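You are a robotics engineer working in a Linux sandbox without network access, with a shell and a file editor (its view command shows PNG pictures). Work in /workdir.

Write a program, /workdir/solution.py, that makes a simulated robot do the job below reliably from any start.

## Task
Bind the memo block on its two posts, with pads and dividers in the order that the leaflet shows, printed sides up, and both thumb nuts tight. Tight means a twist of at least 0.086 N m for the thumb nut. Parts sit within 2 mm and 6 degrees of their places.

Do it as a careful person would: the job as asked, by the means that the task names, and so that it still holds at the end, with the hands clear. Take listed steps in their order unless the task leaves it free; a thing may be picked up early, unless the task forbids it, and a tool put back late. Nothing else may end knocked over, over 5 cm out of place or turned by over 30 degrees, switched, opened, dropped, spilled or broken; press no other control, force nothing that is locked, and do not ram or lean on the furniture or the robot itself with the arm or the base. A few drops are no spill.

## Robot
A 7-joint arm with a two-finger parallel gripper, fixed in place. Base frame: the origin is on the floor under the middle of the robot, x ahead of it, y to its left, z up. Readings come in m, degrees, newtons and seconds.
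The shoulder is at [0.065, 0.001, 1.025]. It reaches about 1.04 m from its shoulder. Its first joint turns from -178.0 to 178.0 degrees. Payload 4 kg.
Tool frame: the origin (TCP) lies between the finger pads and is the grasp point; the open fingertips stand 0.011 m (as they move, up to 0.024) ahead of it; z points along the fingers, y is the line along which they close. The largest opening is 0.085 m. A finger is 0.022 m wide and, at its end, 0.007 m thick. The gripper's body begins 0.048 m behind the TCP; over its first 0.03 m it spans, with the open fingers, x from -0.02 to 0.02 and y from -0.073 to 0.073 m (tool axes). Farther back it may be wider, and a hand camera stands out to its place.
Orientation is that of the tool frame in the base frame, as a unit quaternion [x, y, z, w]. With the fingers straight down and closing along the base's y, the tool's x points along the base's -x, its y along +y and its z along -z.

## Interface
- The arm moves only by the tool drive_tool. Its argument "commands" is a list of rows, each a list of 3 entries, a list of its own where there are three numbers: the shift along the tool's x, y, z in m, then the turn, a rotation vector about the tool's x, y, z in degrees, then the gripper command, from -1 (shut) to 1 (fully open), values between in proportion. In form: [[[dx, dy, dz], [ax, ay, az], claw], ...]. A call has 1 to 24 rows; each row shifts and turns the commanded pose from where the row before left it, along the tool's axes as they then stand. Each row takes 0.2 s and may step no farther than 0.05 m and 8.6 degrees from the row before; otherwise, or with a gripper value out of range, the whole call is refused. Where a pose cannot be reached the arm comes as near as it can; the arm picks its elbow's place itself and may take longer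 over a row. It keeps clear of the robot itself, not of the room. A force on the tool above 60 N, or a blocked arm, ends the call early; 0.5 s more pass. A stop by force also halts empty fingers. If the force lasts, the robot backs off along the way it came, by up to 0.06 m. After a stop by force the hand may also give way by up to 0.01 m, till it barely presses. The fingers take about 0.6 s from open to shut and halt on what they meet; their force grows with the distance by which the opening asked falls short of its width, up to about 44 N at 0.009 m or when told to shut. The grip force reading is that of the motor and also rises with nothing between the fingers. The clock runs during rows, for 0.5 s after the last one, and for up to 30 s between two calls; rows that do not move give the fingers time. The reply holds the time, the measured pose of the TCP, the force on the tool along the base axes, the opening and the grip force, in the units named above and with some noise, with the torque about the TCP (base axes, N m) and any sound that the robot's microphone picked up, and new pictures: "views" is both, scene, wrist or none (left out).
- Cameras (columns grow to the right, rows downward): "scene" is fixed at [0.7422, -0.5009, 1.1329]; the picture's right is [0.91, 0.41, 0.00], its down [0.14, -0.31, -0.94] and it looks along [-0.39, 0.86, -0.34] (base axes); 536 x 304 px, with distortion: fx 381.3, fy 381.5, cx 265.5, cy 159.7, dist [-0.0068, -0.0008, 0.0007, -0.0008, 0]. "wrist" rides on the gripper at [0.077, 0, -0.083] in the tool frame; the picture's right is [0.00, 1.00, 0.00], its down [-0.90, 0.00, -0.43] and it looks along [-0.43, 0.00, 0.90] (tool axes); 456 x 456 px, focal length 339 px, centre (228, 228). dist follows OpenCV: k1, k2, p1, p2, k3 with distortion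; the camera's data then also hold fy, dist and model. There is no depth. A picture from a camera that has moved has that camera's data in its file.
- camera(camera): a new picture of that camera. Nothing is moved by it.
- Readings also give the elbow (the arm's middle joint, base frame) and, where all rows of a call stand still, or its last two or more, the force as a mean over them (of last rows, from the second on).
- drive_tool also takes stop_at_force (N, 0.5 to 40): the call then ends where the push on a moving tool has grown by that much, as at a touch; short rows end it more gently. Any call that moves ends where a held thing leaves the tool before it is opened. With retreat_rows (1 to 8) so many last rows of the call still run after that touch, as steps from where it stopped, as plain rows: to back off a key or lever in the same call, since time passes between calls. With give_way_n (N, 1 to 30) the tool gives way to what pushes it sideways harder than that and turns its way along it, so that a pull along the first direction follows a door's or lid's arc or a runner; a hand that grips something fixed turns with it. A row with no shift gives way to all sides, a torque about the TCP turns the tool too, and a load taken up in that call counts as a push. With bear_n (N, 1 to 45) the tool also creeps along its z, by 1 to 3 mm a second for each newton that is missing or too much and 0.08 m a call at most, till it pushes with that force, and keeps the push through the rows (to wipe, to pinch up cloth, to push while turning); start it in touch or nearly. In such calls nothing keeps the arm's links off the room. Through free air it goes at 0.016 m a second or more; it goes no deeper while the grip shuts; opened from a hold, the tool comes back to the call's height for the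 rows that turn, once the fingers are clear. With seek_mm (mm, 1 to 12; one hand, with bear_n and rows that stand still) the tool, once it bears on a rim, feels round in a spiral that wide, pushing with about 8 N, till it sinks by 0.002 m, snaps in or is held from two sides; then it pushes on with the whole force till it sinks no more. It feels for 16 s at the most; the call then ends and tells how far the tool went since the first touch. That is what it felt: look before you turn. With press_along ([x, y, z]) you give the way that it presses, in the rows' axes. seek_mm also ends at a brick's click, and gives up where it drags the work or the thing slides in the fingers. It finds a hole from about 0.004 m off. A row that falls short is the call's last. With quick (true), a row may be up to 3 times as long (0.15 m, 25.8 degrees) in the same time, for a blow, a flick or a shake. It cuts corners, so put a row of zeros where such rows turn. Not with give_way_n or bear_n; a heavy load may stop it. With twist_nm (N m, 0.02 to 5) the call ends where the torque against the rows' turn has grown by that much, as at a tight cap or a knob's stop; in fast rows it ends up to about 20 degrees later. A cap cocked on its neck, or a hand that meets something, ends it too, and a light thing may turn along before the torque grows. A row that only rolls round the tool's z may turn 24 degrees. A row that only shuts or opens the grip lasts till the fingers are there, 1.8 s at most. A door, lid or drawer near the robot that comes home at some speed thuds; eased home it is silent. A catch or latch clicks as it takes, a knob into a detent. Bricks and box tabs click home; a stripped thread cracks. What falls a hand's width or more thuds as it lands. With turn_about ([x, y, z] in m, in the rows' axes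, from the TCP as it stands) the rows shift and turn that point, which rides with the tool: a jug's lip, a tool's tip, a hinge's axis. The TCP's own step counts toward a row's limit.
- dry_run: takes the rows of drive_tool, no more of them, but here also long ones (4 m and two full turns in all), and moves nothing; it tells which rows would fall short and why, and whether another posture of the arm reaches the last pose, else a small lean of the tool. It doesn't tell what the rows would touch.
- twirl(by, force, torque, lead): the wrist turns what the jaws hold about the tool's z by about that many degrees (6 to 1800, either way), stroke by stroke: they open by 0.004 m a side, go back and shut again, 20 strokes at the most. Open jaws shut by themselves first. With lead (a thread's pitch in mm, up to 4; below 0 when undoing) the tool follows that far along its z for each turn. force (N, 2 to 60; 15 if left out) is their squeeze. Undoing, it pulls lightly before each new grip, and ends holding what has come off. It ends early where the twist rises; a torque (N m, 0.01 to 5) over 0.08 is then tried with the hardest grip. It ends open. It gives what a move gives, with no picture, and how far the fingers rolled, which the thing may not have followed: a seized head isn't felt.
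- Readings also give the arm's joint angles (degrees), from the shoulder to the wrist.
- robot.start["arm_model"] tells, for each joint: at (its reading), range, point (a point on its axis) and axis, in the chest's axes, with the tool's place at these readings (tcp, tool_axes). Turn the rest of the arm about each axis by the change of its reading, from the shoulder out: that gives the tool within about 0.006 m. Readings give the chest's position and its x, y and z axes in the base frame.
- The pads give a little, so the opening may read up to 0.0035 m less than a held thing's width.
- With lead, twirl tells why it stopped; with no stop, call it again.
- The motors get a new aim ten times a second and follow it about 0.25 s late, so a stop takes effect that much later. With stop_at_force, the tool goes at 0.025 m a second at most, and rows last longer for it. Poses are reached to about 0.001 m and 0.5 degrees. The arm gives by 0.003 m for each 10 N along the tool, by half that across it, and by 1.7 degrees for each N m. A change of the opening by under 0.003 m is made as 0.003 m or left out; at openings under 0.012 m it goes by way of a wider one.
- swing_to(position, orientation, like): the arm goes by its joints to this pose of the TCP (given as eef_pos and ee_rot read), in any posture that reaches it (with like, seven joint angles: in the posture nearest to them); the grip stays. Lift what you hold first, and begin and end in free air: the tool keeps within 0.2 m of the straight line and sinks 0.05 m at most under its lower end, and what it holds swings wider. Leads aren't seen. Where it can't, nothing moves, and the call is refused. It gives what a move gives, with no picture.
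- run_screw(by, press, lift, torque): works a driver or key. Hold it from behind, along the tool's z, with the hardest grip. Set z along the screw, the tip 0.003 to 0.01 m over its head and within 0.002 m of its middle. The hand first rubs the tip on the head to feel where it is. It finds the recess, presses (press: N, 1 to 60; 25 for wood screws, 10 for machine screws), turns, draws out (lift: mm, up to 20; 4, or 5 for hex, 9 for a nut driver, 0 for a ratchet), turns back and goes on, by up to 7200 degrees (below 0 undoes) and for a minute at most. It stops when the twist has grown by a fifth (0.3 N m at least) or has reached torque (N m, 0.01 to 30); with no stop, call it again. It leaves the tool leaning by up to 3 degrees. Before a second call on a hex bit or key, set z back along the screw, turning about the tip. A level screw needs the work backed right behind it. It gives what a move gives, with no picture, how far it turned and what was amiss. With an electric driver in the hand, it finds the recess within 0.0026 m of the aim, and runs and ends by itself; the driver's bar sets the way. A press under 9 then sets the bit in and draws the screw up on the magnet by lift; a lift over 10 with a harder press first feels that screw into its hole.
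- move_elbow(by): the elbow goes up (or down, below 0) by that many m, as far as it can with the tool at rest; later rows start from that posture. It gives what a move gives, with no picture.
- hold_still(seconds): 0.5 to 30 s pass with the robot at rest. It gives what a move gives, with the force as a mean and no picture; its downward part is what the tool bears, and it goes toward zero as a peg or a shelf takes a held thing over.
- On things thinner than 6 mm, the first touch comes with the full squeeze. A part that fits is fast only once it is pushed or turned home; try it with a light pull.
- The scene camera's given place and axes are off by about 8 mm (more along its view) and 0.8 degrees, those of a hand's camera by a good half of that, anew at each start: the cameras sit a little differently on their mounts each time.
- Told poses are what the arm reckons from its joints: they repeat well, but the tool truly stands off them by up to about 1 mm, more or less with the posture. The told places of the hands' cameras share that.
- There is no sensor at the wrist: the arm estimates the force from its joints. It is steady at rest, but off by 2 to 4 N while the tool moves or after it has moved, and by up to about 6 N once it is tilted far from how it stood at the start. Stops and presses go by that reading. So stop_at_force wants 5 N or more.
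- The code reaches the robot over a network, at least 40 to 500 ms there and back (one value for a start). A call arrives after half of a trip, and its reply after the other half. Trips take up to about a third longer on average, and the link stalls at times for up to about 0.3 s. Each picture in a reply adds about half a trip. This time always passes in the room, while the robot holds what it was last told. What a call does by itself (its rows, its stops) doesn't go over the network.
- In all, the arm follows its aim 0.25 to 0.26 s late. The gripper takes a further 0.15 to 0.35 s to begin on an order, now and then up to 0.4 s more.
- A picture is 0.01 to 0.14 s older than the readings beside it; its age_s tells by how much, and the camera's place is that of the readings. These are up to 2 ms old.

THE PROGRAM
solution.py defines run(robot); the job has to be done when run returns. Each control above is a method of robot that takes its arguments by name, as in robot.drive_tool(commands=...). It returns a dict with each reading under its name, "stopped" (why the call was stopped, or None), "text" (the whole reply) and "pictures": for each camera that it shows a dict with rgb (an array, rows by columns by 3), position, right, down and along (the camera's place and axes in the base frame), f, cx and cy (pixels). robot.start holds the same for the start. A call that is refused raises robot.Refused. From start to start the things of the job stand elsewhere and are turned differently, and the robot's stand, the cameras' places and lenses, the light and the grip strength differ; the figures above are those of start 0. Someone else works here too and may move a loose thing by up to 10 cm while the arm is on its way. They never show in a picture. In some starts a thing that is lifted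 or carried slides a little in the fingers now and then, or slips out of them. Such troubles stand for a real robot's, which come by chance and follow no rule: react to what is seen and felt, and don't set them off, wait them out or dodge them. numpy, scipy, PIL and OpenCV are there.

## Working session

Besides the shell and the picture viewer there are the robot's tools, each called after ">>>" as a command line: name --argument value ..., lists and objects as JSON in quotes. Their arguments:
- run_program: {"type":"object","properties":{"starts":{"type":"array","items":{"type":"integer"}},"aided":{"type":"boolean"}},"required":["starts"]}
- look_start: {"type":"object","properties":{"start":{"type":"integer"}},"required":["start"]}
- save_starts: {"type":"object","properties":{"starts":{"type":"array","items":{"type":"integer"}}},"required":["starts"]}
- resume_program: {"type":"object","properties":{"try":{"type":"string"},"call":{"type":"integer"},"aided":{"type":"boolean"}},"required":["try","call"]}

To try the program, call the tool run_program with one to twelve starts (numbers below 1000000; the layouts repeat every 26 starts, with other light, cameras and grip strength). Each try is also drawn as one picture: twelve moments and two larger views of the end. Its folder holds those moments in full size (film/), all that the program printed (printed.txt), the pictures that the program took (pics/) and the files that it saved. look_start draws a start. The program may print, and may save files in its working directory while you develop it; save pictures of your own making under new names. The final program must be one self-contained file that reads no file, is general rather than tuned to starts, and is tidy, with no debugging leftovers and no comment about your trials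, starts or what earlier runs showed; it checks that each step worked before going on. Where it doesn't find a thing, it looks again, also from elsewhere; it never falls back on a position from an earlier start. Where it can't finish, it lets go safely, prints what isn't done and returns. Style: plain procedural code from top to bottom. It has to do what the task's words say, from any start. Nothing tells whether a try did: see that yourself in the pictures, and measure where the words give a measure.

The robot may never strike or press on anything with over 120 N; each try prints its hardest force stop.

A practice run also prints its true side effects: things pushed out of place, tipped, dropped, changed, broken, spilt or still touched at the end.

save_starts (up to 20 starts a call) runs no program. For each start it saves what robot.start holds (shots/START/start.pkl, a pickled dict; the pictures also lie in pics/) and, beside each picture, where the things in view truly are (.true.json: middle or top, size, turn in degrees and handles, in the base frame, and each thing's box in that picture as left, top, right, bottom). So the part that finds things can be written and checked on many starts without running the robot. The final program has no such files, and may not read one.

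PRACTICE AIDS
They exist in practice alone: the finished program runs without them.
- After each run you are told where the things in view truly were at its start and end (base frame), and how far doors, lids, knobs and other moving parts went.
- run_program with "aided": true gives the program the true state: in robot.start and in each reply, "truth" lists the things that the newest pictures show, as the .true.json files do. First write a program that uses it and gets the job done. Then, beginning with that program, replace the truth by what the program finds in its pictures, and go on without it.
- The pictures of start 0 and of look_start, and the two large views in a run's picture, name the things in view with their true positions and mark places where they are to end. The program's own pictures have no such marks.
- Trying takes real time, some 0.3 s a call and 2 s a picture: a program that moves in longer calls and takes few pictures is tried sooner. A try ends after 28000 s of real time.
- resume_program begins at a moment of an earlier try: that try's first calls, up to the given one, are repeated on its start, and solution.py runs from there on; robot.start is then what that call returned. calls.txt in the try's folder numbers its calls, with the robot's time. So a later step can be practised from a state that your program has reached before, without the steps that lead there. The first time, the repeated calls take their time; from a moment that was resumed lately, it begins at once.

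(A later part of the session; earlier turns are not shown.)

```bash
cd /workdir; cat src/h_find.py; cat src/z_debug.py; cat tmp/rb2.py
```

```text
# ---------------------------------------------------------------- finding things in pictures

def mosaic(views, points, layers, hiders=()):
    """What the views show at these points: the mean of each layer (a picture made from a view), and where any view reaches."""
    sums, weights = np.zeros((len(layers), *points.shape[:2]), np.float32), np.zeros(points.shape[:2], np.float32)
    for view in views:
        pixels = project(view, points)
        weight = sample(clear_of(view, hiders), pixels)
        for total, layer in zip(sums, layers):
            total += weight * sample(layer(view), pixels)
        weights += weight
    return (*(sums / np.maximum(weights, 1e-3)), weights > 0.5)


def stencils(thing, yaw, step, margin):
    """The thing's face and a band around it, as they lie at this yaw."""
    points = grid([np.ceil((np.hypot(*thing.half) + margin) / step) * step] * 2, step) @ turn('z', yaw)
    outside = (abs(points[..., :2]) - thing.half).max(axis=2)
    if thing.name == 'nut':
        outside = np.linalg.norm(points, axis=2) - thing.half[0]
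    face, band = outside < -step / 4, (outside > step) & (outside < margin)
    return (face / face.sum()).astype(np.float32), (band / band.sum()).astype(np.float32)


def search(thing, points, face_score, band_score, yaws=None):
    """Slides the thing's outline over a mosaic of points; gives the best score and its pose."""
    step = points[0, 1, 0] - points[0, 0, 0]
    if yaws is None:
        yaws = [0] if thing.name == 'nut' else np.arange(0, 180, min(5, np.degrees(3 * step / thing.half[0])))
    found = []
    for yaw in yaws:
        face, band = stencils(thing, yaw, step, max(0.009, 4 * step))
        score = (cv2.filter2D(face_score, -1, face, borderType=cv2.BORDER_CONSTANT)
                 + cv2.filter2D(band_score, -1, band, borderType=cv2.BORDER_CONSTANT))
        at = np.unravel_index(np.argmax(score), score.shape)
        found.append((float(score[at]), pose(points[at], turn('z', yaw))))
    return max(found, key=lambda entry: entry[0])


def edge_matches(thing, T, view, own, clear, reach, with_bores):
    """Looks across the thing's outline for the nearest edges at which its colour ends."""
    rim = np.vstack([thing.rim, thing.bores]) if with_bores else thing.rim
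    points, normals = rim[:, :3].copy(), rim[:, 3:]
    side_shows = np.sum(normals * (apply(inverse(T), view.camera[:3, 3]) - points), axis=1) > 0
    top = project(view, apply(T, points))
    points[side_shows, 2] -= thing.thick * (thing.name not in ('nut', 'base'))
    pixels = project(view, apply(T, points))
    along = unit(project(view, apply(T, points + np.cross(UP, normals) * MM)) - pixels)
    across = along[:, ::-1] * [-1, 1]
    offsets = np.arange(-reach - 3, reach + 3.1, 0.5)
    lines = pixels[:, None] + offsets[:, None] * across[:, None]
    colours = sum(sample(view.rgb, lines + k * along[:, None]) for k in (-1, 0, 1)) / 3
    slope = np.linalg.norm(colours[:, 2:] - colours[:, :-2], axis=2)
    slope = np.pad(slope, ((0, 0), (1, 1)), mode='edge')
    inside = sample(own, lines)
    inner, outer = (inside[:, :-12] + inside[:, 2:-10]) / 2, np.minimum(inside[:, 12:], inside[:, 10:-2])
    peak = (slope[:, 6:-6] >= slope[:, 5:-7]) & (slope[:, 6:-6] >= slope[:, 7:-5])
    score = peak * slope[:, 6:-6] * (0.1 + inner) * (1.25 - outer) / (1 + (offsets[6:-6] / reach) ** 2)
    rows, at = np.arange(len(points)), np.argmax(score, axis=1)
    before, middle, after = (slope[rows, at + 6 + k] for k in (-1, 0, 1))
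    offset = offsets[at + 6] + 0.25 * (before - after) / np.minimum(before - 2 * middle + after, -1e-6)
    visible = sample(clear, lines[:, [0, len(offsets) // 2, -1]]).min(axis=1) > 0.99
    good = visible & (score[rows, at] > 3) & (inner[rows, at] > 0.2)
    side = np.abs(np.sum((pixels - top) * across, axis=1))
    weight = np.minimum(score[rows, at] / 12, 1) / (1 + np.minimum(side, 2))
    target = np.sum(pixels * across, axis=1) + offset
    return Record(view=view, points=points[good], across=across[good], target=target[good], weight=weight[good],
                  visible=visible.sum())


def fit(thing, T, views, hiders=(), slack=FREE, first_miss=0.008, with_bores=True):
    """Moves a pose till the thing's outline lies on the edges in the views; slack is how far it may be off, in its own axes.
    Gives the pose and the share of the outline in sight that lies on edges."""
    looks = [(view, np.maximum(odds_of(view, thing.colours), 0.4 * odds_of(view, thing.shades)), clear_of(view, hiders)) for view in views]
    step, share = np.zeros(6), 0.0
    for miss in (first_miss, first_miss / 2, first_miss / 4, 0, 0):
        matches = []
        for view, own, clear in looks:
            reach = np.clip(round(miss * view.f / np.linalg.norm(view.camera[:3, 3] - T[:3, 3])), 2, 30)
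            matches.append(edge_matches(thing, nudged(T, step), view, own, clear, reach, with_bores and miss < 0.003))

        def errors(step):
            moved = nudged(T, step)
            return [np.sum(project(m.view, apply(moved, m.points)) * m.across, axis=1) - m.target for m in matches]

        weights = np.concatenate([m.weight for m in matches])
        if len(weights) < 8:
            return T, 0.0
        for _ in range(4):
            error = np.concatenate(errors(step))
            slopes = np.array([np.concatenate(errors(step + d)) - error for d in np.eye(6) * 1e-5]).T / 1e-5
            trust = weights ** 2 / (1 + (error / (0.5 + 250 * miss)) ** 2)
            prior = np.diag(1 / np.square(slack))
            step = step - np.linalg.solve(slopes.T @ (trust[:, None] * slopes) + prior, slopes.T @ (trust * error) + prior @ step)
        share = np.sum(abs(np.concatenate(errors(step))) < 1.2) / max(sum(m.visible for m in matches), len(thing.rim) / 3)
    return nudged(T, step), float(share)


def half_turned(T):
    return T @ pose(np.zeros(3), turn('z', 180))


def tab_share(thing, T, middle, views, hiders):
    """How much of a tab with its middle there would be of the thing's colours."""
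    tab = grid((0.009, 0.002), 0.002) + [middle, -thing.half[1] - 0.005, 0]
    return mosaic(views, apply(T, tab), [lambda v: odds_of(v, thing.colours)], hiders)[0].mean()


def hole_evidence(thing, T, views, hiders=()):
    """How clearly the holes show where this pose has them."""
    spots = np.array([np.vstack([hole + round_rim((0, 0), radius, 12, 1)[:, :3] for radius in (0.001, 0.006)]) for hole in thing.holes])
    level, own, seen = mosaic(views, apply(T, spots), [lambda v: np.log(v.rgb.sum(axis=2) + 20),
                                                       lambda v: odds_of(v, thing.colours + thing.shades)], hiders)
    contrast = np.abs(np.median(level[:, 12:], axis=1) - level[:, :12].mean(axis=1)).clip(0, 0.4)
    return np.sum(contrast * own[:, 12:].mean(axis=1) * seen.all(axis=1))


def face_share(thing, T, views, colours, hiders=(), extent=0.72):
    """The share of the thing's face in sight that has these colours."""
    shows, seen = mosaic(views, apply(T, grid(thing.half * extent, thing.half[1] / 8)), [lambda v: odds_of(v, colours)], hiders)
    return float(shows[seen].mean()) if seen.mean() > 0.1 else 0.0


def flowers_on(T, views, hiders):
    """For each third of a sheet that is in sight: whether it is speckled with colours, as the cover's printed side is."""
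    layers = [lambda view, k=k: log_colours(view)[..., k].copy() for k in (0, 1)]
    *tints, seen = mosaic(views, apply(T, grid((0.056, 0.022), MM)), layers, hiders)
    speckle = np.hypot(*(cv2.GaussianBlur(tint, (0, 0), 1) - cv2.GaussianBlur(tint, (0, 0), 3) for tint in tints))
    seen = cv2.erode(seen.astype(np.uint8), np.ones((13, 13))) > 0
    least = 0.0024 / min(np.linalg.norm(view.camera[:3, 3] - T[:3, 3]) for view in views)
    return [np.percentile(third[shown], 70) > least for third, shown in zip(np.array_split(speckle, 3, 1), np.array_split(seen, 3, 1))
            if shown.mean() > 0.4]


def is_flowered(T, views, hiders):
    flowers = flowers_on(T, views, hiders)
    return len(flowers) > 1 and all(flowers)


def lines_on(T, view):
    """How much darker than the paper a pad is where its ruled lines would be."""
    points = grid((0.052, 0.024), 0.0004)
    level, seen = mosaic([view], apply(T, points), [lambda v: np.log(v.rgb + 10).sum(axis=2)])
    dip, seen = (level[:-8] + level[8:]) / 2 - level[4:-4], seen[:-8] & seen[8:]
    profile = np.sum(dip.clip(-0.5, 0.5) * seen, axis=1) / np.maximum(seen.sum(axis=1), 1)
    return max(np.median(np.interp(way * RULED_LINES + shift, points[4:-4, 0, 1], profile))
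               for way in (-1, 1) for shift in np.linspace(-0.0012, 0.0012, 13))


def bore_contrast(T, view):
    """How much darker than all its surroundings the darkest spot about the middle of a nut's top is, as a ratio."""
    ring = round_rim((0, 0), 0.0045, 12, 1)[:, :3]
    spots = grid((0.004, 0.004), 0.0005).reshape(-1, 1, 3) + np.vstack([0.4 * ring, ring])
    level = sample(view.rgb[..., 1].copy(), project(view, apply(T, spots))) + 5
    return np.max(np.percentile(level[:, 12:], 20, axis=1) / level[:, :12].mean(axis=1))


def nut_patch(axes, sight):
    """The patch that a nut with these axes covers on the level plane through its middle, in steps of half a millimetre."""
    patch = np.zeros((81, 81), np.float32)
    for radius, ends in ((0.011, (0.005, -0.005)), (0.006, (0, -0.008))):
        solid = np.vstack([round_rim((0, 0), radius, 24, 1)[:, :3] + end * UP for end in ends]) @ axes.T
        flat = (solid - solid[:, 2:] * sight / sight[2])[:, :2]
        cv2.fillConvexPoly(patch, cv2.convexHull(np.round(flat / 0.0005 + 40).astype(np.int32)), 1)
    return patch


def side_pose(nut, middle, view, hiders):
    """If the nut near this point lies on its side like a wheel: a level pose with x along its axis. Otherwise None."""
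    points, found = grid((0.03, 0.03), 0.0005) + middle, []
    own = cv2.morphologyEx(mosaic([view], points, [lambda v: odds_of(v, nut.colours)], hiders)[0], cv2.MORPH_CLOSE, np.ones((9, 9)))
    for axes in [np.eye(3)] + [turn('z', yaw) @ turn('y', 90) for yaw in range(0, 360, 10)]:
        patch = nut_patch(axes, middle - view.camera[:3, 3])
        inside, around = (cv2.filter2D(own, -1, area, borderType=cv2.BORDER_CONSTANT) for area in (patch, cv2.dilate(patch, np.ones((17, 17)))))
        overlap = inside / (patch.sum() + around - inside)
        found.append((overlap.max(), pose(points.reshape(-1, 3)[np.argmax(overlap)], turn('z', heading(axes[:, 2])))))
    overlap, T = max(found[1:], key=lambda entry: entry[0])
    return T if overlap > max(0.6, found[0][0] + 0.08) else None


def outline_scores(view, T, outline, shifts, clear):
    """How well an outline (points and their normals) lies on edges in the view, for each shift from the pose T."""
    points, normals = outline[:, :3], outline[:, 3:]
    along = unit(project(view, apply(T, points + np.cross(UP, normals) * MM)) - project(view, apply(T, points)))
    pixels, across = project(view, apply(T, points + shifts.reshape(-1, 1, 3))), 0.7 * along[:, ::-1] * [-1, 1]
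    slope = np.linalg.norm(sample(view.rgb, pixels + across) - sample(view.rgb, pixels - across), axis=2)
    return np.mean(np.sqrt(slope) * sample(clear, pixels), axis=1).reshape(shifts.shape[:2])


def post_outline(view, tip, length):
    """The outline that the upper end of a post has in the view, in the axes of its tip."""
    away = heading(apply(inverse(tip), view.camera[:3, 3])) + 180
    spots = [(0.0017, 0, angle) for angle in range(0, 360, 45)] + [(0.0025, 0.001, away + angle) for angle in range(-80, 81, 10)]
    spots += [(0.0025, down, away + angle) for angle in (-90, 90) for down in np.linspace(0.001, length - 0.001, 10)]
    return np.array([(*(radius * toward(angle) - down * UP), *toward(angle)) for radius, down, angle in spots])


# ==== dev only
import pickle as _pk, copy as _cp, time as _tm, traceback as _tb
np.set_printoptions(precision=2,suppress=True,linewidth=220)
_LOG=[]; _J=[None]; _SN=[]; _NV=[0]; _DEPTH=[0]
def _p(*a):
    j=_J[0]; _LOG.append(('%5.0f v%-3d '%(j.reading['clock'],_NV[0]) if j is not None and hasattr(j,'reading') else '')+' '*_DEPTH[0]+' '.join(str(x) for x in a))
def _ps(T): return 'None' if T is None else '(%.1f %.1f %.1f y%.1f t%.1f)'%(*(T[:3,3]*1000),heading(T[:3,0]),angle_between(T[:3,2],UP*np.sign(T[2,2])))
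def _fm(x):
    if isinstance(x,np.ndarray) and x.shape==(4,4): return _ps(x)
    if isinstance(x,Record) and hasattr(x,'name'): return x.name
    if isinstance(x,Record) and hasattr(x,'cost'): return 'plan(%sspin%d lean%d shift%.0f depth%.1f cost%.1f roll%.0f %s)'%('' if x.square else 'skew%d/%d '%(x.skew,x.roll),x.spin,x.lean,x.shift*1000,x.depth*1000,x.cost,roll_of(x.tool),'direct' if getattr(x,'direct',0) else 'INDIRECT')
    if isinstance(x,Record): return ''
    if isinstance(x,(float,np.floating)): return '%.2fm'%(x*1000) if abs(x)<0.1 else '%.2f'%x
    if isinstance(x,list) and x and isinstance(x[0],np.ndarray): return ''
    if isinstance(x,(list,tuple)): return '['+' '.join(_fm(y) for y in x[:4])+']'
    if isinstance(x,np.ndarray): return ''
    return str(x)
def _snap(tag):
    j=_J[0]; _SN.append((tag,_NV[0],_cp.deepcopy({k:v for k,v in vars(j).items() if k not in('robot','view','reading','points','on_table','near_table','inland')})))
def _wrap(name,pre=False,post=None,snap=False):
    f=globals()[name]
    def g(*a,**k):
        if a and isinstance(a[0],Record) and hasattr(a[0],'robot'): _J[0]=a[0]
        if snap: _snap(name+' '+' '.join(_fm(x) for x in a[1:2]))
        if pre: _p(name,*[_fm(x) for x in a[1:]]); _DEPTH[0]+=1
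        try: r=f(*a,**k)
        finally: _DEPTH[0]-=pre
        e=post(r,*a) if post else ''
        if e is not None: _p(name,*([] if pre else [_fm(x) for x in a[1:2]]),'->',_fm(r),e)
        return r
    globals()[name]=g
_GAPS=[]; _CLK=[]
def _look(r,*a): _NV[0]+=1; _GAPS.append(r.gap); _CLK.append(_J[0].reading['clock'])
def _st(j): return 'gap%.1f F%.0f'%(j.reading['finger_gap']*1000,j.reading['grip_force'])
_wrap('look',post=_look)
for _n in('take_stock','look_for','look_for_base','set_down','hover_over_posts','press_down','thread_on','screw_on','swing'): _wrap(_n,True,snap=True)
_wrap('pick_up',True,snap=True,post=lambda r,j,*a:_st(j))
_wrap('calibrate_at_base',post=lambda r,j,*a:'mount %s %s table %.1f base %s'%(j.mount[:3]*1000,np.degrees(j.mount[3:]),j.table_z*1000,_ps(j.base.pose)))
_wrap('best_grasp',snap=True,post=lambda r,j,t,*a:_ps(t.pose)+' sh%.2f'%getattr(t,'share',0))
_wrap('lying_on',post=lambda r,*a:'' if r else None)
_wrap('ease_down',post=lambda r,j,g,s,d:'of %.1f miss %s F%s'%(d*1000,((apply(g,s)-apply(j.tool,s))[:,:2]*1000).ravel(),j.reading['contact_force']))
_wrap('feel',post=lambda r,j,*a:('touch' if 'as much' in str(j.reading['stopped']) else '')+' z%.1f'%(j.tool[2,3]*1000))
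_wrap('refit_held',snap=True,post=lambda r,j,*a:_ps(j.grip)+' '+_st(j)+' sh%.2f %.2f'%getattr(j,'dbg',(0,0)))
_wrap('refit_base',snap=True,post=lambda r,j,*a:_ps(j.base.pose))
_wrap('slide_free',True,snap=True); _wrap('plan_slide',post=lambda r,*a:'' if r is None else _ps(r.start)+str(r.shift*1000)+str(r.pushing)); _wrap('turn_face'); _wrap('stand_up',True,snap=True); _wrap('tipping_place'); _wrap('bore_contrast',post=lambda r,*a:'%.2f'%r); _wrap('turn_over',True); _wrap('may_be',post=lambda r,j,t,T,*a:None if r else _ps(T)); _wrap('is_mistaken',post=lambda r,*a:'' if r else None); _wrap('tighten'); _wrap('start_nut',post=lambda r,j:'z%.1f'%(j.tool[2,3]*1000)); _wrap('locate_on_block',post=lambda r,j,t,v:'sh%.2f'%t.share); _wrap('take_off',True); _wrap('unearth',True)
_wrap('find_base',post=lambda r,j,*a:_ps(j.base.pose))
_wrap('is_seated',snap=True,post=lambda r,j,p:'flat%.2f free%.2f off%.1f shows%.2f tilt%.1f dz%.1f base %s'%(*(np.array(p.off)*(1,1,1000,1,1,1000)),_ps(j.base.pose)))
_wrap('route',post=lambda r,j,a,b:None if r is not None else 'NO ROUTE to '+_ps(b))
def _fol(r,j,path,*a):
    q=j.reading['joint angles']
    if not r and 'as much as was asked' not in str(j.reading['stopped']): _p('SHORT %s want %s at %s %s'%(str(j.reading['stopped'] or j.reading['text'].replace('\n','|'))[:150],_ps(path[-1]),_ps(j.tool),q))
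    elif q[5]<5 or j.reading['elbow'][2]<0.97 or abs(q[4])>100 or abs(q[6])>170: _p('ODD',q,'bend %.0f roll %.0f'%(bend_of(j.tool),roll_of(j.tool)))
_wrap('follow',post=_fol)
_wrap('parking_pose'); _wrap('toppling_pose'); _wrap('sighting_pose',post=lambda r,j,h:'' if r is None else str(((r-h)[:3,3]@j.base.pose[:3,:3]*1000).round()))
_wrap('read_order',post=lambda r,*a:'' if r!='blue purple green teal yellow red orange white pink'.split() else None)
_run=run
def run(robot):
    t0=_tm.process_time(); tw=robot.twirl
    class R:
        def __getattr__(s,n): return getattr(robot,n)
        def twirl(s,**k):
            r=tw(**k); _p('twirl',r['stopped'],'z%.1f'%(r['eef_pos'][2]*1000),r.get('fingers rolled'),r['contact_force'],r.get('sound','')); return r
    try: _run(R())
    except Exception: _p(_tb.format_exc()); print(_tb.format_exc()[-500:])
    j=_J[0]; open('log.txt','w').write('\n'.join(_LOG)+'\n')
    _pk.dump(dict(snaps=_SN,gaps=_GAPS,clocks=_CLK,fixed={k:getattr(j,k,None) for k in('on_table','near_table')},origin=j.points[0,0] if hasattr(j,'points') else None),open('snaps.pkl','wb'))
    print('stack',len(j.stack),'nuts',len(j.nuts_on),'views',_NV[0],'cpu',round(_tm.process_time()-t0))
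import sys; sys.path.insert(0,'/workdir')
from dbg import *
from multiprocessing import Pool
def one(d):
    r=Run(os.path.basename(d)); out=[]
    for t,n,_ in r.S['snaps']:
        if t.startswith('refit_base'):
            res=[]
            for ex in ((),('glare','cream','yellow')):
                j=r.job(n,'refit_base'); v=j.view; hid=held_box(j,v)
                if not j.stack: break
                for p in j.stack: p.shades=p.shades+[LABELS.index(c) for c in ex if LABELS.index(c) not in p.shades]
                ok=refit_base(j,v,hid); res.append(apply(j.base.pose,[(-POST_X,POST_Y,0),(POST_X,POST_Y,0)]) if ok else None)
            if res and (res[0] is None or res[1] is None or abs(res[0]-res[1]).max()>0.00035): out.append((d[-12:],n,len(j.stack),[x is not None for x in res],None if res[0] is None or res[1] is None else round(abs(res[0]-res[1]).max()*1000,2)))
    return out
if __name__=='__main__':
    for x in sum(Pool(2).map(one,sorted(glob.glob('runs/04[89]*'))+['runs/044_start150']),[]): print(x)
```

```bash
cd /workdir; cat src/i_scene.py
```

```text
# ---------------------------------------------------------------- the scene

def table_bearing(picture):
    """The direction of the green table, from the scene camera's picture."""
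    view = make_view(picture, FULL_GAP)
    red, blue, level = np.moveaxis(log_colours(view), 2, 0)
    points = grid((0.9, 0.9), 0.01) + TABLE_Z * UP
    green = sample(((red < -0.06) & (blue < -0.06) & (level > 3.5)).astype(np.float32), project(view, points)) > 0.5
    spots = points[green & (abs(np.linalg.norm(points[..., :2], axis=2) - 0.6) < 0.3)]
    return np.percentile(heading((spots - SHOULDER).T), [4, 96]).mean()


def find_leaflet(job, views, pairs):
    """The leaflet is the leaning plane with the most spots on it."""
    spots = np.vstack([places[abs(miss) < 1.5 * MM] for miss, places in (crossing(pair, job.mount) for pair in pairs)])
    spots = spots[spots[:, 2] > job.table_z + 0.04]
    if len(spots) < 15:
        return False
    threes = spots[np.random.default_rng(0).integers(len(spots), size=(400, 3))]
    normals = unit(np.cross(threes[:, 1] - threes[:, 0], threes[:, 2] - threes[:, 0]))
    on_plane = abs(np.einsum('kij,kj->ki', spots - threes[:, :1], normals)) < 3 * MM
    spots = spots[on_plane[np.argmax(on_plane.sum(axis=1) * (abs(abs(normals[:, 2]) - 0.5) < 0.3))]]
    normal = np.linalg.svd(spots - spots.mean(axis=0), full_matrices=False)[2][2]
    normal *= np.sign(normal[2])
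    across = unit(np.cross(UP, normal))
    plane, points = pose(spots.mean(axis=0), np.c_[across, np.cross(normal, across), normal]), grid((0.4, 0.32), 0.004)
    paper, seen = mosaic(views, apply(plane, points), [lambda v: odds_of(v, job.leaflet.colours)])
    score, T = search(job.leaflet, points, (paper - 0.3) * seen, -paper, yaws=[0])
    job.leaflet.pose, share = fit(job.leaflet, plane @ T, views, first_miss=0.012)
    return score > 0.1 and share > 0.4


def read_order(job, view):
    """The pads and dividers in the order of the leaflet's steps 2 to 10, each of which draws its part above the rest."""
    tints = log_colours(view)[..., :2].copy()
    paper = np.median(sample(tints, project(view, apply(job.leaflet.pose, grid((0.07, 0.006), 0.002) + [0.1, 0.135, 0]))), axis=(0, 1))
    drawn = []
    for cell in range(1, 10):
        patch = grid((0.02, 0.004), 0.001) + [0.0804 * (cell % 5 - 2) + 0.001, 0.081 - 0.0875 * (cell // 5), 0]
        drawn.append(np.median(sample(tints, project(view, apply(job.leaflet.pose, patch))), axis=(0, 1)) - paper)
    names = [*PADS, *TAB_MIDDLES]
    known = np.array([np.subtract(COLOURS[name][2], COLOURS['white'][2])[:2] for name in names])
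    misfit = np.linalg.norm(np.array(drawn)[:, None] - known, axis=2)
    return [names[k] for k in linear_sum_assignment(misfit ** 2)[1]]


def map_table(job, views):
    """Finds the green table and the two boards on it, and lays a grid over it and its surroundings."""
    points = grid((0.7, 0.7), 0.004) + SHOULDER * [1, 1, 0] + 0.55 * toward(job.bearing) + job.table_z * UP
    layers = [lambda v, c=c: odds_of(v, c) for c in ([LABELS.index('table')], [LABELS.index('grey')], SHEET_COLOURS)]
    green, grey, other, seen = mosaic(views, points, layers, [leaflet_box(job)])
    patches = cv2.morphologyEx((green > 0.6).astype(np.uint8), cv2.MORPH_OPEN, np.ones((3, 3)))
    count, numbers, stats, _ = cv2.connectedComponentsWithStats(patches)
    large = np.isin(numbers, [k for k in range(1, count) if stats[k, cv2.CC_STAT_AREA] > 300])
    spots, open_to_boards = [points[large]], seen & (cv2.distanceTransform((~large).astype(np.uint8), cv2.DIST_L2, 5) < 75)
    job.boards = []
    for _ in range(2):
        board = make_thing('board', ['grey'], (0.286, 0.264, BOARD_HEIGHT))
        score, T = search(board, points + BOARD_HEIGHT * UP, (1.5 * grey + other - 0.5) * open_to_boards, 0.3 * green - grey)
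        ways = [fit(board, T @ pose(np.zeros(3), turn('z', yaw)), views, [leaflet_box(job)], LEVEL, 0.012) for yaw in (0, 90)]
        board.pose, share = max(ways, key=lambda entry: entry[1])
        if score > 0.3 and share > 0.25:
            job.boards.append(board)
            spots.append(box_of(board, board.pose))
            open_to_boards &= (abs(apply(inverse(board.pose), points)[..., :2]) > board.half).any(axis=2)
    outline = cv2.convexHull(np.vstack(spots)[:, :2].astype(np.float32))[:, 0]
    middle, half = (outline.max(axis=0) + outline.min(axis=0)) / 2, np.ptp(outline, axis=0) / 2 + 0.1
    job.points = grid(np.ceil(half / 0.002) * 0.002, 0.002) + [*middle, 0]
    job.on_table = cv2.fillConvexPoly(np.zeros(job.points.shape[:2], np.uint8),
                                      ((outline - job.points[0, 0, :2]) / 0.002).astype(np.int32), 1)
    job.inland = cv2.distanceTransform(job.on_table, cv2.DIST_L2, 5) * np.float32(0.002)
    beside = cv2.distanceTransform(1 - job.on_table, cv2.DIST_L2, 5) < 50
    job.near_table = np.maximum(job.on_table, 0.4 * beside).astype(np.float32)


def stack_height(job):
    return sum(part.thick for part in job.stack)


def free_posts(job):
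    return [x for x in (-POST_X, POST_X) if x not in job.nuts_on]


def leaflet_box(job):
    return apply(job.leaflet.pose, corners_of((-0.216, -0.156, -0.03), (0.216, 0.156, 0.004)))


def post_boxes(job):
    """Boxes around the posts and the nuts that are on them."""
    sizes = [(x, 0.014, 0.015) if x in job.nuts_on else (x, 0.0035, 0.001) for x in (-POST_X, POST_X)]
    return [apply(job.base.pose, corners_of((x - half, POST_Y - half, stack_height(job)), (x + half, POST_Y + half, POST_TOP + above)))
            for x, half, above in sizes]


def stack_boxes(job):
    box = corners_of((-0.062, -0.026, 0), (0.062, 0.03, stack_height(job) + MM))
    return post_boxes(job) + [apply(job.base.pose, box)] * bool(job.stack)


def scan(job, thing, views, height, hiders, near=None):
    """Where on the table the views show the thing best, as a score and a level pose. Other parts may cover some of it."""
    points, allowed = job.points + height * UP, job.near_table
    if near is not None:
        allowed = allowed * (np.linalg.norm((points - near)[..., :2], axis=2) < 0.13 + thing.half[0])
    others = [c for c in SHEET_COLOURS if c not in thing.colours]
    own, other, seen = mosaic(views, points, [lambda v: odds_of(v, thing.colours), lambda v: odds_of(v, others)], hiders)
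    spots = cv2.erode(((own > 0.4) & (allowed > 0)).astype(np.uint8), np.ones((2, 2)))
    if spots.sum() < 20:
        return 0.0, None
    left, top, width, length = cv2.boundingRect(spots)
    area = np.s_[max(top - 40, 0):top + length + 40, max(left - 40, 0):left + width + 40]
    face = (1.5 * own + 0.65 * other - 0.5) * seen * allowed
    return search(thing, points[area], face[area], -2 * (own * job.near_table)[area])


def scan_again(job, thing, views, hiders):
    """Scans for a loose thing near its old pose, or all over the table if it has none."""
    if thing.pose is None:
        return scan(job, thing, views, job.table_z + 0.014, hiders)
    return scan(job, thing, views, thing.pose[2, 3], hiders, thing.pose[:3, 3])


def right_way_round(thing, T, views, hiders):
    """The pose or its half turn, whichever has the holes, and the tab if there is one, where they show."""
    if not len(thing.holes):
        return T
    return max((T, half_turned(T)), key=lambda way: hole_evidence(thing, way, views, hiders)
               + (0 if thing.tab is None else 0.4 * tab_share(thing, way, thing.tab, views, hiders)))


def at_level(T, view, level):
    """The pose, moved along the view's line of sight to this height."""
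    sight = T[:3, 3] - view.camera[:3, 3]
    return shifted(T, sight * (level - T[2, 3]) / sight[2])


def settle_pose(thing, T, views, hiders, slack):
    """Fits a thing from a rough pose."""
    T = fit(thing, T, views, hiders, slack, 0.004 if thing.name == 'nut' else 0.008, with_bores=False)[0]
    return fit(thing, right_way_round(thing, T, views, hiders), views, hiders, slack, 0.004)


def laid_flat(job, thing, T, views, hiders):
    """A thing that seems to lie about flat on the table, a board or its rails lies exactly so."""
    levels = job.table_z + np.array([0, BOARD_HEIGHT, BOARD_HEIGHT + RAIL_HEIGHT]) + thing.thick
    level = levels[np.argmin(abs(levels - T[2, 3]))]
    if angle_between(T[:3, 2], UP) > 3 or abs(max(T[2, 3], levels[0]) - level) > 1.5 * MM:
        return T
    flat = at_level(pose(T[:3, 3], turn('z', heading(T[:3, 0]))), views[-1], level)
    flat, share = fit(thing, flat, views, hiders, LEVEL, 0.003)
    return flat if T[2, 3] < levels[0] or share > fit(thing, T, views, hiders, FIXED, 0)[1] - 0.05 else T


def in_sight(thing, T, views, hiders=()):
    """The share of the thing's face that the views reach."""
    return mosaic(views, apply(T, grid(thing.half, thing.half[1] / 4)), [], hiders)[0].mean()


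def on_base(job, T):
    return np.linalg.norm((T - job.base.pose)[:2, 3]) < 0.12 and T[2, 3] > job.base.pose[2, 3] + MM


def on_post(job, T):
    return any(np.linalg.norm((apply(job.base.pose, (x, POST_Y, 0)) - T[:3, 3])[:2]) < 0.006 for x in (-POST_X, POST_X))


def look_alikes(job, thing):
    """Boxes around what could be mistaken for the thing: the leaflet, things that share a colour with it, and the glossy base."""
    rivals = {'strip': ('yellow', 'cover', 'white', 'nut'), 'nut': ('yellow', 'orange', 'cover', 'white', 'strip', 'nut')}
    boxes = [box_of(other, other.pose) for other in job.loose
             if other is not thing and other.pose is not None and other.name in rivals.get(thing.name, ())]
    boxes = [leaflet_box(job)] + [box + 0.003 * unit(box - box.mean(axis=0)) for box in boxes]
    if thing.pose is not None and on_base(job, thing.pose):
        return boxes + post_boxes(job)
    return boxes + [box_of(job.base, job.base.pose), *stack_boxes(job)] * (thing.pose is not None or bool(thing.shades))


def slack_for(thing, slack):
    """The narrow strip shows too little of its roll for a fit to go by, and a nut too little of its tilt."""
    return {'strip': (*slack[:3], 0.002, *slack[4:]), 'nut': UPRIGHT}.get(thing.name, slack)


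def bears_marks(part, T, views, hiders):
    """Whether the views show what tells the part from others: the white divider's tab, the cover's flowers, or else its colour."""
    if part.name == 'white':
        return max(tab_share(part, T, way * part.tab, views, hiders) for way in (1, -1)) > 0.4
    if part.name == 'cover':
        return is_flowered(T, views, hiders)
    return face_share(part, T, views, part.colours, hiders) > 0.5


def may_be(job, part, T, views, hiders):
    """Whether it can be this part that lies there. In strong light any sheet may look white, so where another one is known to lie,
    or a close look has ruled the part out, its marks have to show."""
    if face_share(part, T, views, part.colours, hiders, 0.95) < 0.08 or part.name == 'white' and is_flowered(T, views, hiders):
        return False
    others = [other.pose for other in job.loose if other is not part and other.pose is not None and other.name not in ('nut', 'strip')]
    others += [job.base.pose] if job.stack and on_base(job, T) else []
    taken = [other for other in others if part.name in ('white', 'cover') and abs(other[:3, 0] @ T[:3, 0]) > 0.97] + part.ruled_out
    return all(np.linalg.norm((other - T)[:2, 3]) > 0.025 for other in taken) or bears_marks(part, T, views, hiders)


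def is_mistaken(thing, views):
    """Whether close views of an uncovered thing show that it is another sheet than it was taken for."""
    if thing.name not in PADS:
        return thing.name == 'white' and not bears_marks(thing, thing.pose, views, ())
    own, *others = (face_share(thing, thing.pose, views[-1:], [LABELS.index(colour)]) for colour in (thing.name, *PADS))
    return max(others) > 2 * own + 0.1


def check_face(thing, view):
    """Finds out from a close view of an uncovered sheet which of its faces is up."""
    if thing.tab is not None:
        as_thought, mirrored = (tab_share(thing, thing.pose, way * thing.tab, [view], ()) for way in (1, -1))
        turned = mirrored > 0.6 and as_thought < 0.2
    elif thing.name in PADS:
        turned = thing.upside_down == (lines_on(thing.pose, view) > 0.03)
    else:
        flowers = flowers_on(thing.pose, [view], ()) if thing.name == 'cover' else []
        turned = len(flowers) > 1 and thing.upside_down == any(flowers)
    if turned:
        turn_face(thing)


def may_be_hidden(part, T, views, hiders):
    """Whether a part that lies there, partly under others or washed out by the light, would explain what the views show."""
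    own, covered, washed = (face_share(part, T, views, colours, hiders, 0.95)
                            for colours in (part.colours[:1], [*part.colours, *SHEET_COLOURS], [*part.colours, LABELS.index('glare')]))
    return 0.1 < own < 0.7 and covered > 0.85 or part.name in PADS and washed > 0.8


def locate_on_block(job, nut, view):
    """Where a nut stands on the stack, or None. It has the colours of the cover and the strip, so its round edge has to tell."""
    hidden, shifts = [box for x, box in zip((-POST_X, POST_X), post_boxes(job)) if x in job.nuts_on], grid((0.066, 0.034), MM)
    level = pose((*job.base.pose[:2, 3], nut.pose[2, 3]), job.base.pose[:3, :3])
    scores = outline_scores(view, level, nut.rim, shifts, clear_of(view, hidden))
    peaks = scores == cv2.dilate(scores, np.ones((7, 7)))
    starts = [nut.pose] + [level @ pose(shift) for shift in shifts[peaks][np.argsort(-scores[peaks])[:8]]]
    T, share = max((fit(nut, start, [view], hidden, UPRIGHT, 0.002) for start in starts), key=lambda entry: entry[1])
    nut.share = share
    return T if share > 0.8 and in_sight(nut, T, [view], hidden) > 0.6 else None


def locate_nut(job, nut, views):
    """Where the views show a loose nut. Only a steep view tells well whether it lies on its side."""
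    old, hidden = nut.pose, look_alikes(job, nut)
    if old is not None and on_base(job, old):
        return locate_on_block(job, nut, views[-1]) if in_sight(nut, old, views[-1:]) > 0.9 else old
    score, T = scan_again(job, nut, views, hidden)
    if score < 0.4:
        return None if old is not None and in_sight(nut, old, views, hidden) > 0.98 else old
    seen, unmoved = in_sight(nut, T, views, hidden), old is not None and np.linalg.norm((old - T)[:2, 3]) < 0.02
    if seen < (0.5 if old is None else 0.98):
        return old
    slant, view = min(((angle_between(view.camera[:3, 3] - T[:3, 3], UP) + 90 * (1 - in_sight(nut, T, [view], hidden)), view)
                       for view in views), key=lambda entry: entry[0])
    if slant < 22 or not unmoved:
        wheel = side_pose(nut, np.array([*T[:2, 3], job.table_z + 0.015]), view, hidden)
        nut.on_side = wheel is not None
        if nut.on_side:
            return wheel
    T, share = max((settle_pose(nut, start, views, hidden, UPRIGHT) for start in [T] + [old] * bool(unmoved)), key=lambda entry: entry[1])
    nut.share = share
    upright = not nut.on_side and share > (0.5 if seen > 0.98 else 0.7) and 0.004 < T[2, 3] - job.table_z < 0.1
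    return laid_flat(job, nut, T, views, hidden) if upright else old


def locate_part(job, part, views):
    """Where the views show a loose part. Other furniture is pale too, so the white divider and the cover have to show their holes
    or most of their outline; a place where their marks show comes first."""
    old, hidden, unmarked, pale = part.pose, look_alikes(job, part), [], part.name in ('white', 'cover')
    expected = old is not None and in_sight(part, old, views, hidden) > 0.6
    for _ in range(8 if pale else 4):
        score, T = scan_again(job, part, views, hidden)
        if score < (0.12 if expected or old is None else 0.55):
            break
        seen, unmoved = in_sight(part, T, views, hidden), old is not None and np.linalg.norm((old - T)[:2, 3]) < 0.02
        if seen < 0.75 and unmoved:
            return old
        plain = face_share(part, T, views, part.colours, hidden) * seen > (0.45 if part.name == 'cover' else 0.65)
        starts = [T] + [old] * bool(unmoved) + [at_level(T, views[-1], job.table_z + 0.008)] * bool(T[2, 3] > job.table_z + 0.022)
        T, share = max((settle_pose(part, start, views, hidden, slack_for(part, FREE if plain else NEARLY_LEVEL)) for start in starts),
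                       key=lambda entry: entry[1])
        part.share = share
        shaped = share > (0.7 if pale and hole_evidence(part, T, views, hidden) < 0.1 else 0.2)
        if shaped and T[2, 3] < job.base.pose[2, 3] + POST_TOP + 0.03 and may_be(job, part, T, views, hidden):
            unmarked.append(laid_flat(job, part, T, views, hidden))
            if unmoved or not pale or bears_marks(part, T, views, hidden):
                return unmarked[-1]
        hidden.append(box_of(part, T))
    if unmarked and (expected or old is None):
        return unmarked[0]
    return None if expected and not may_be_hidden(part, old, views, look_alikes(job, part)) else old


def exact_pose(job, thing, earlier, views):
    """The pose of a loose thing from two close views. One view tells a nut's height only roughly, so its earlier pose is tried too."""
    hidden, is_nut = look_alikes(job, thing), thing.name == 'nut'
    T = max((fit(thing, start, views, hidden, FREE if is_nut else slack_for(thing, FREE), 0.003) for start in [thing.pose] + [earlier] * is_nut),
            key=lambda entry: entry[1])[0]
    if is_nut and angle_between(T[:3, 2], UP) < 7:
        T = fit(thing, pose(T[:3, 3]), views, hidden, UPRIGHT, 0.003)[0]
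    return laid_flat(job, thing, T, views, hidden)


def glimpse(job, thing, views):
    """Where a bit of the thing's colours peeps out, or else where it was last seen."""
    points = job.points + (job.table_z + 0.014) * UP
    own = mosaic(views, points, [lambda v: odds_of(v, thing.colours[:1])], look_alikes(job, thing))[0]
    own = cv2.GaussianBlur(own * job.on_table, (0, 0), 2)
    return points.reshape(-1, 3)[np.argmax(own)] if own.max() > 0.4 else thing.last_seen


def refresh(job, views):
    """Brings the poses of the loose things up to date. A pose holds if the views don't reach there; with None the thing has gone."""
    for thing in job.loose:
        thing.pose = (locate_nut if thing.name == 'nut' else locate_part)(job, thing, views)
        if thing.pose is not None:
            thing.last_seen = thing.pose[:3, 3]
        elif len(views) > 1:
            thing.last_seen = glimpse(job, thing, views)


def top_of_block(job):
    """The topmost sheet of the stack, or else the base, and its place in the base's axes."""
    sheets = [part for part in job.stack if part.name != 'strip']
    return (sheets[-1], pose((0, POST_Y - HOLE_Y, sum(part.thick for part in sheets)))) if sheets else (job.base, np.eye(4))


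def find_base(job, views, hiders=()):
    """Looks for the base in the views: by the topmost sheet on it, or else by its own outline and its posts."""
    hiders, (top, place) = [leaflet_box(job), *hiders], top_of_block(job)
    hiders += [box_of(board, board.pose) for board in job.boards if top is job.base]
    score, T = scan(job, top, views, job.table_z + BASE_HEIGHT + place[2, 3], hiders)
    if score < 0.3:
        return False
    T, share = settle_pose(top, T, views, hiders, LEVEL)
    posts = np.array([[(x, POST_Y, z) for z in np.linspace(0.015, POST_TOP, 12)] for x in (-POST_X, POST_X)])
    brass = [lambda view: odds_of(view, [LABELS.index(c) for c in ('brass', 'yellow', 'orange')])]
    T = max((T, half_turned(T)), key=lambda way: way[:3, 0] @ job.base.pose[:3, 0] if job.stack
            else mosaic(views, apply(way, posts), brass, hiders)[0].mean())
    job.base.pose = T @ inverse(place) if share > 0.4 else job.base.pose
    return share > 0.4


def refit_base(job, view, hiders):
    """Tells whether the block stands about where it was thought to, and if so makes its pose exact by the free posts."""
    top, place = top_of_block(job)
    T, share = fit(top, job.base.pose @ place, [view], [*hiders, *post_boxes(job)], LEVEL, 0.004, with_bores=False)
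    rough, shifts, clear = T @ inverse(place), grid((0.002, 0.002), 0.0001), clear_of(view, hiders)
    if share < 0.5:
        rough, share = fit(job.base, job.base.pose, [view], [*hiders, *stack_boxes(job)], LEVEL, 0.004)
    if share < 0.5 or np.linalg.norm(box_of(job.base, rough) - box_of(job.base, job.base.pose), axis=1).max() > 0.006:
        return False
    scores, length = [], min(POST_TOP - stack_height(job), 0.02)
    for tip in (rough @ pose((x, POST_Y, POST_TOP)) for x in free_posts(job)):
        near, around = (outline_scores(view, tip, post_outline(view, tip, length), spread * shifts, clear) for spread in (1, 4.5))
        if near.max() < 1.5 * np.median(around):
            return False
        scores.append(near - np.sum((shifts / 0.003) ** 2, axis=2))
    column = np.argmax(sum(score.max(axis=0) for score in scores))
    found = [shifts[np.argmax(score[:, column]), column] for score in scores]
    twist = (found[-1][1] - found[0][1]) / (2 * POST_X)
    job.base.pose = rough @ pose(np.mean(found, axis=0) + (POST_Y * twist, 0, 0), turn('z', np.degrees(twist)))
    return True
```

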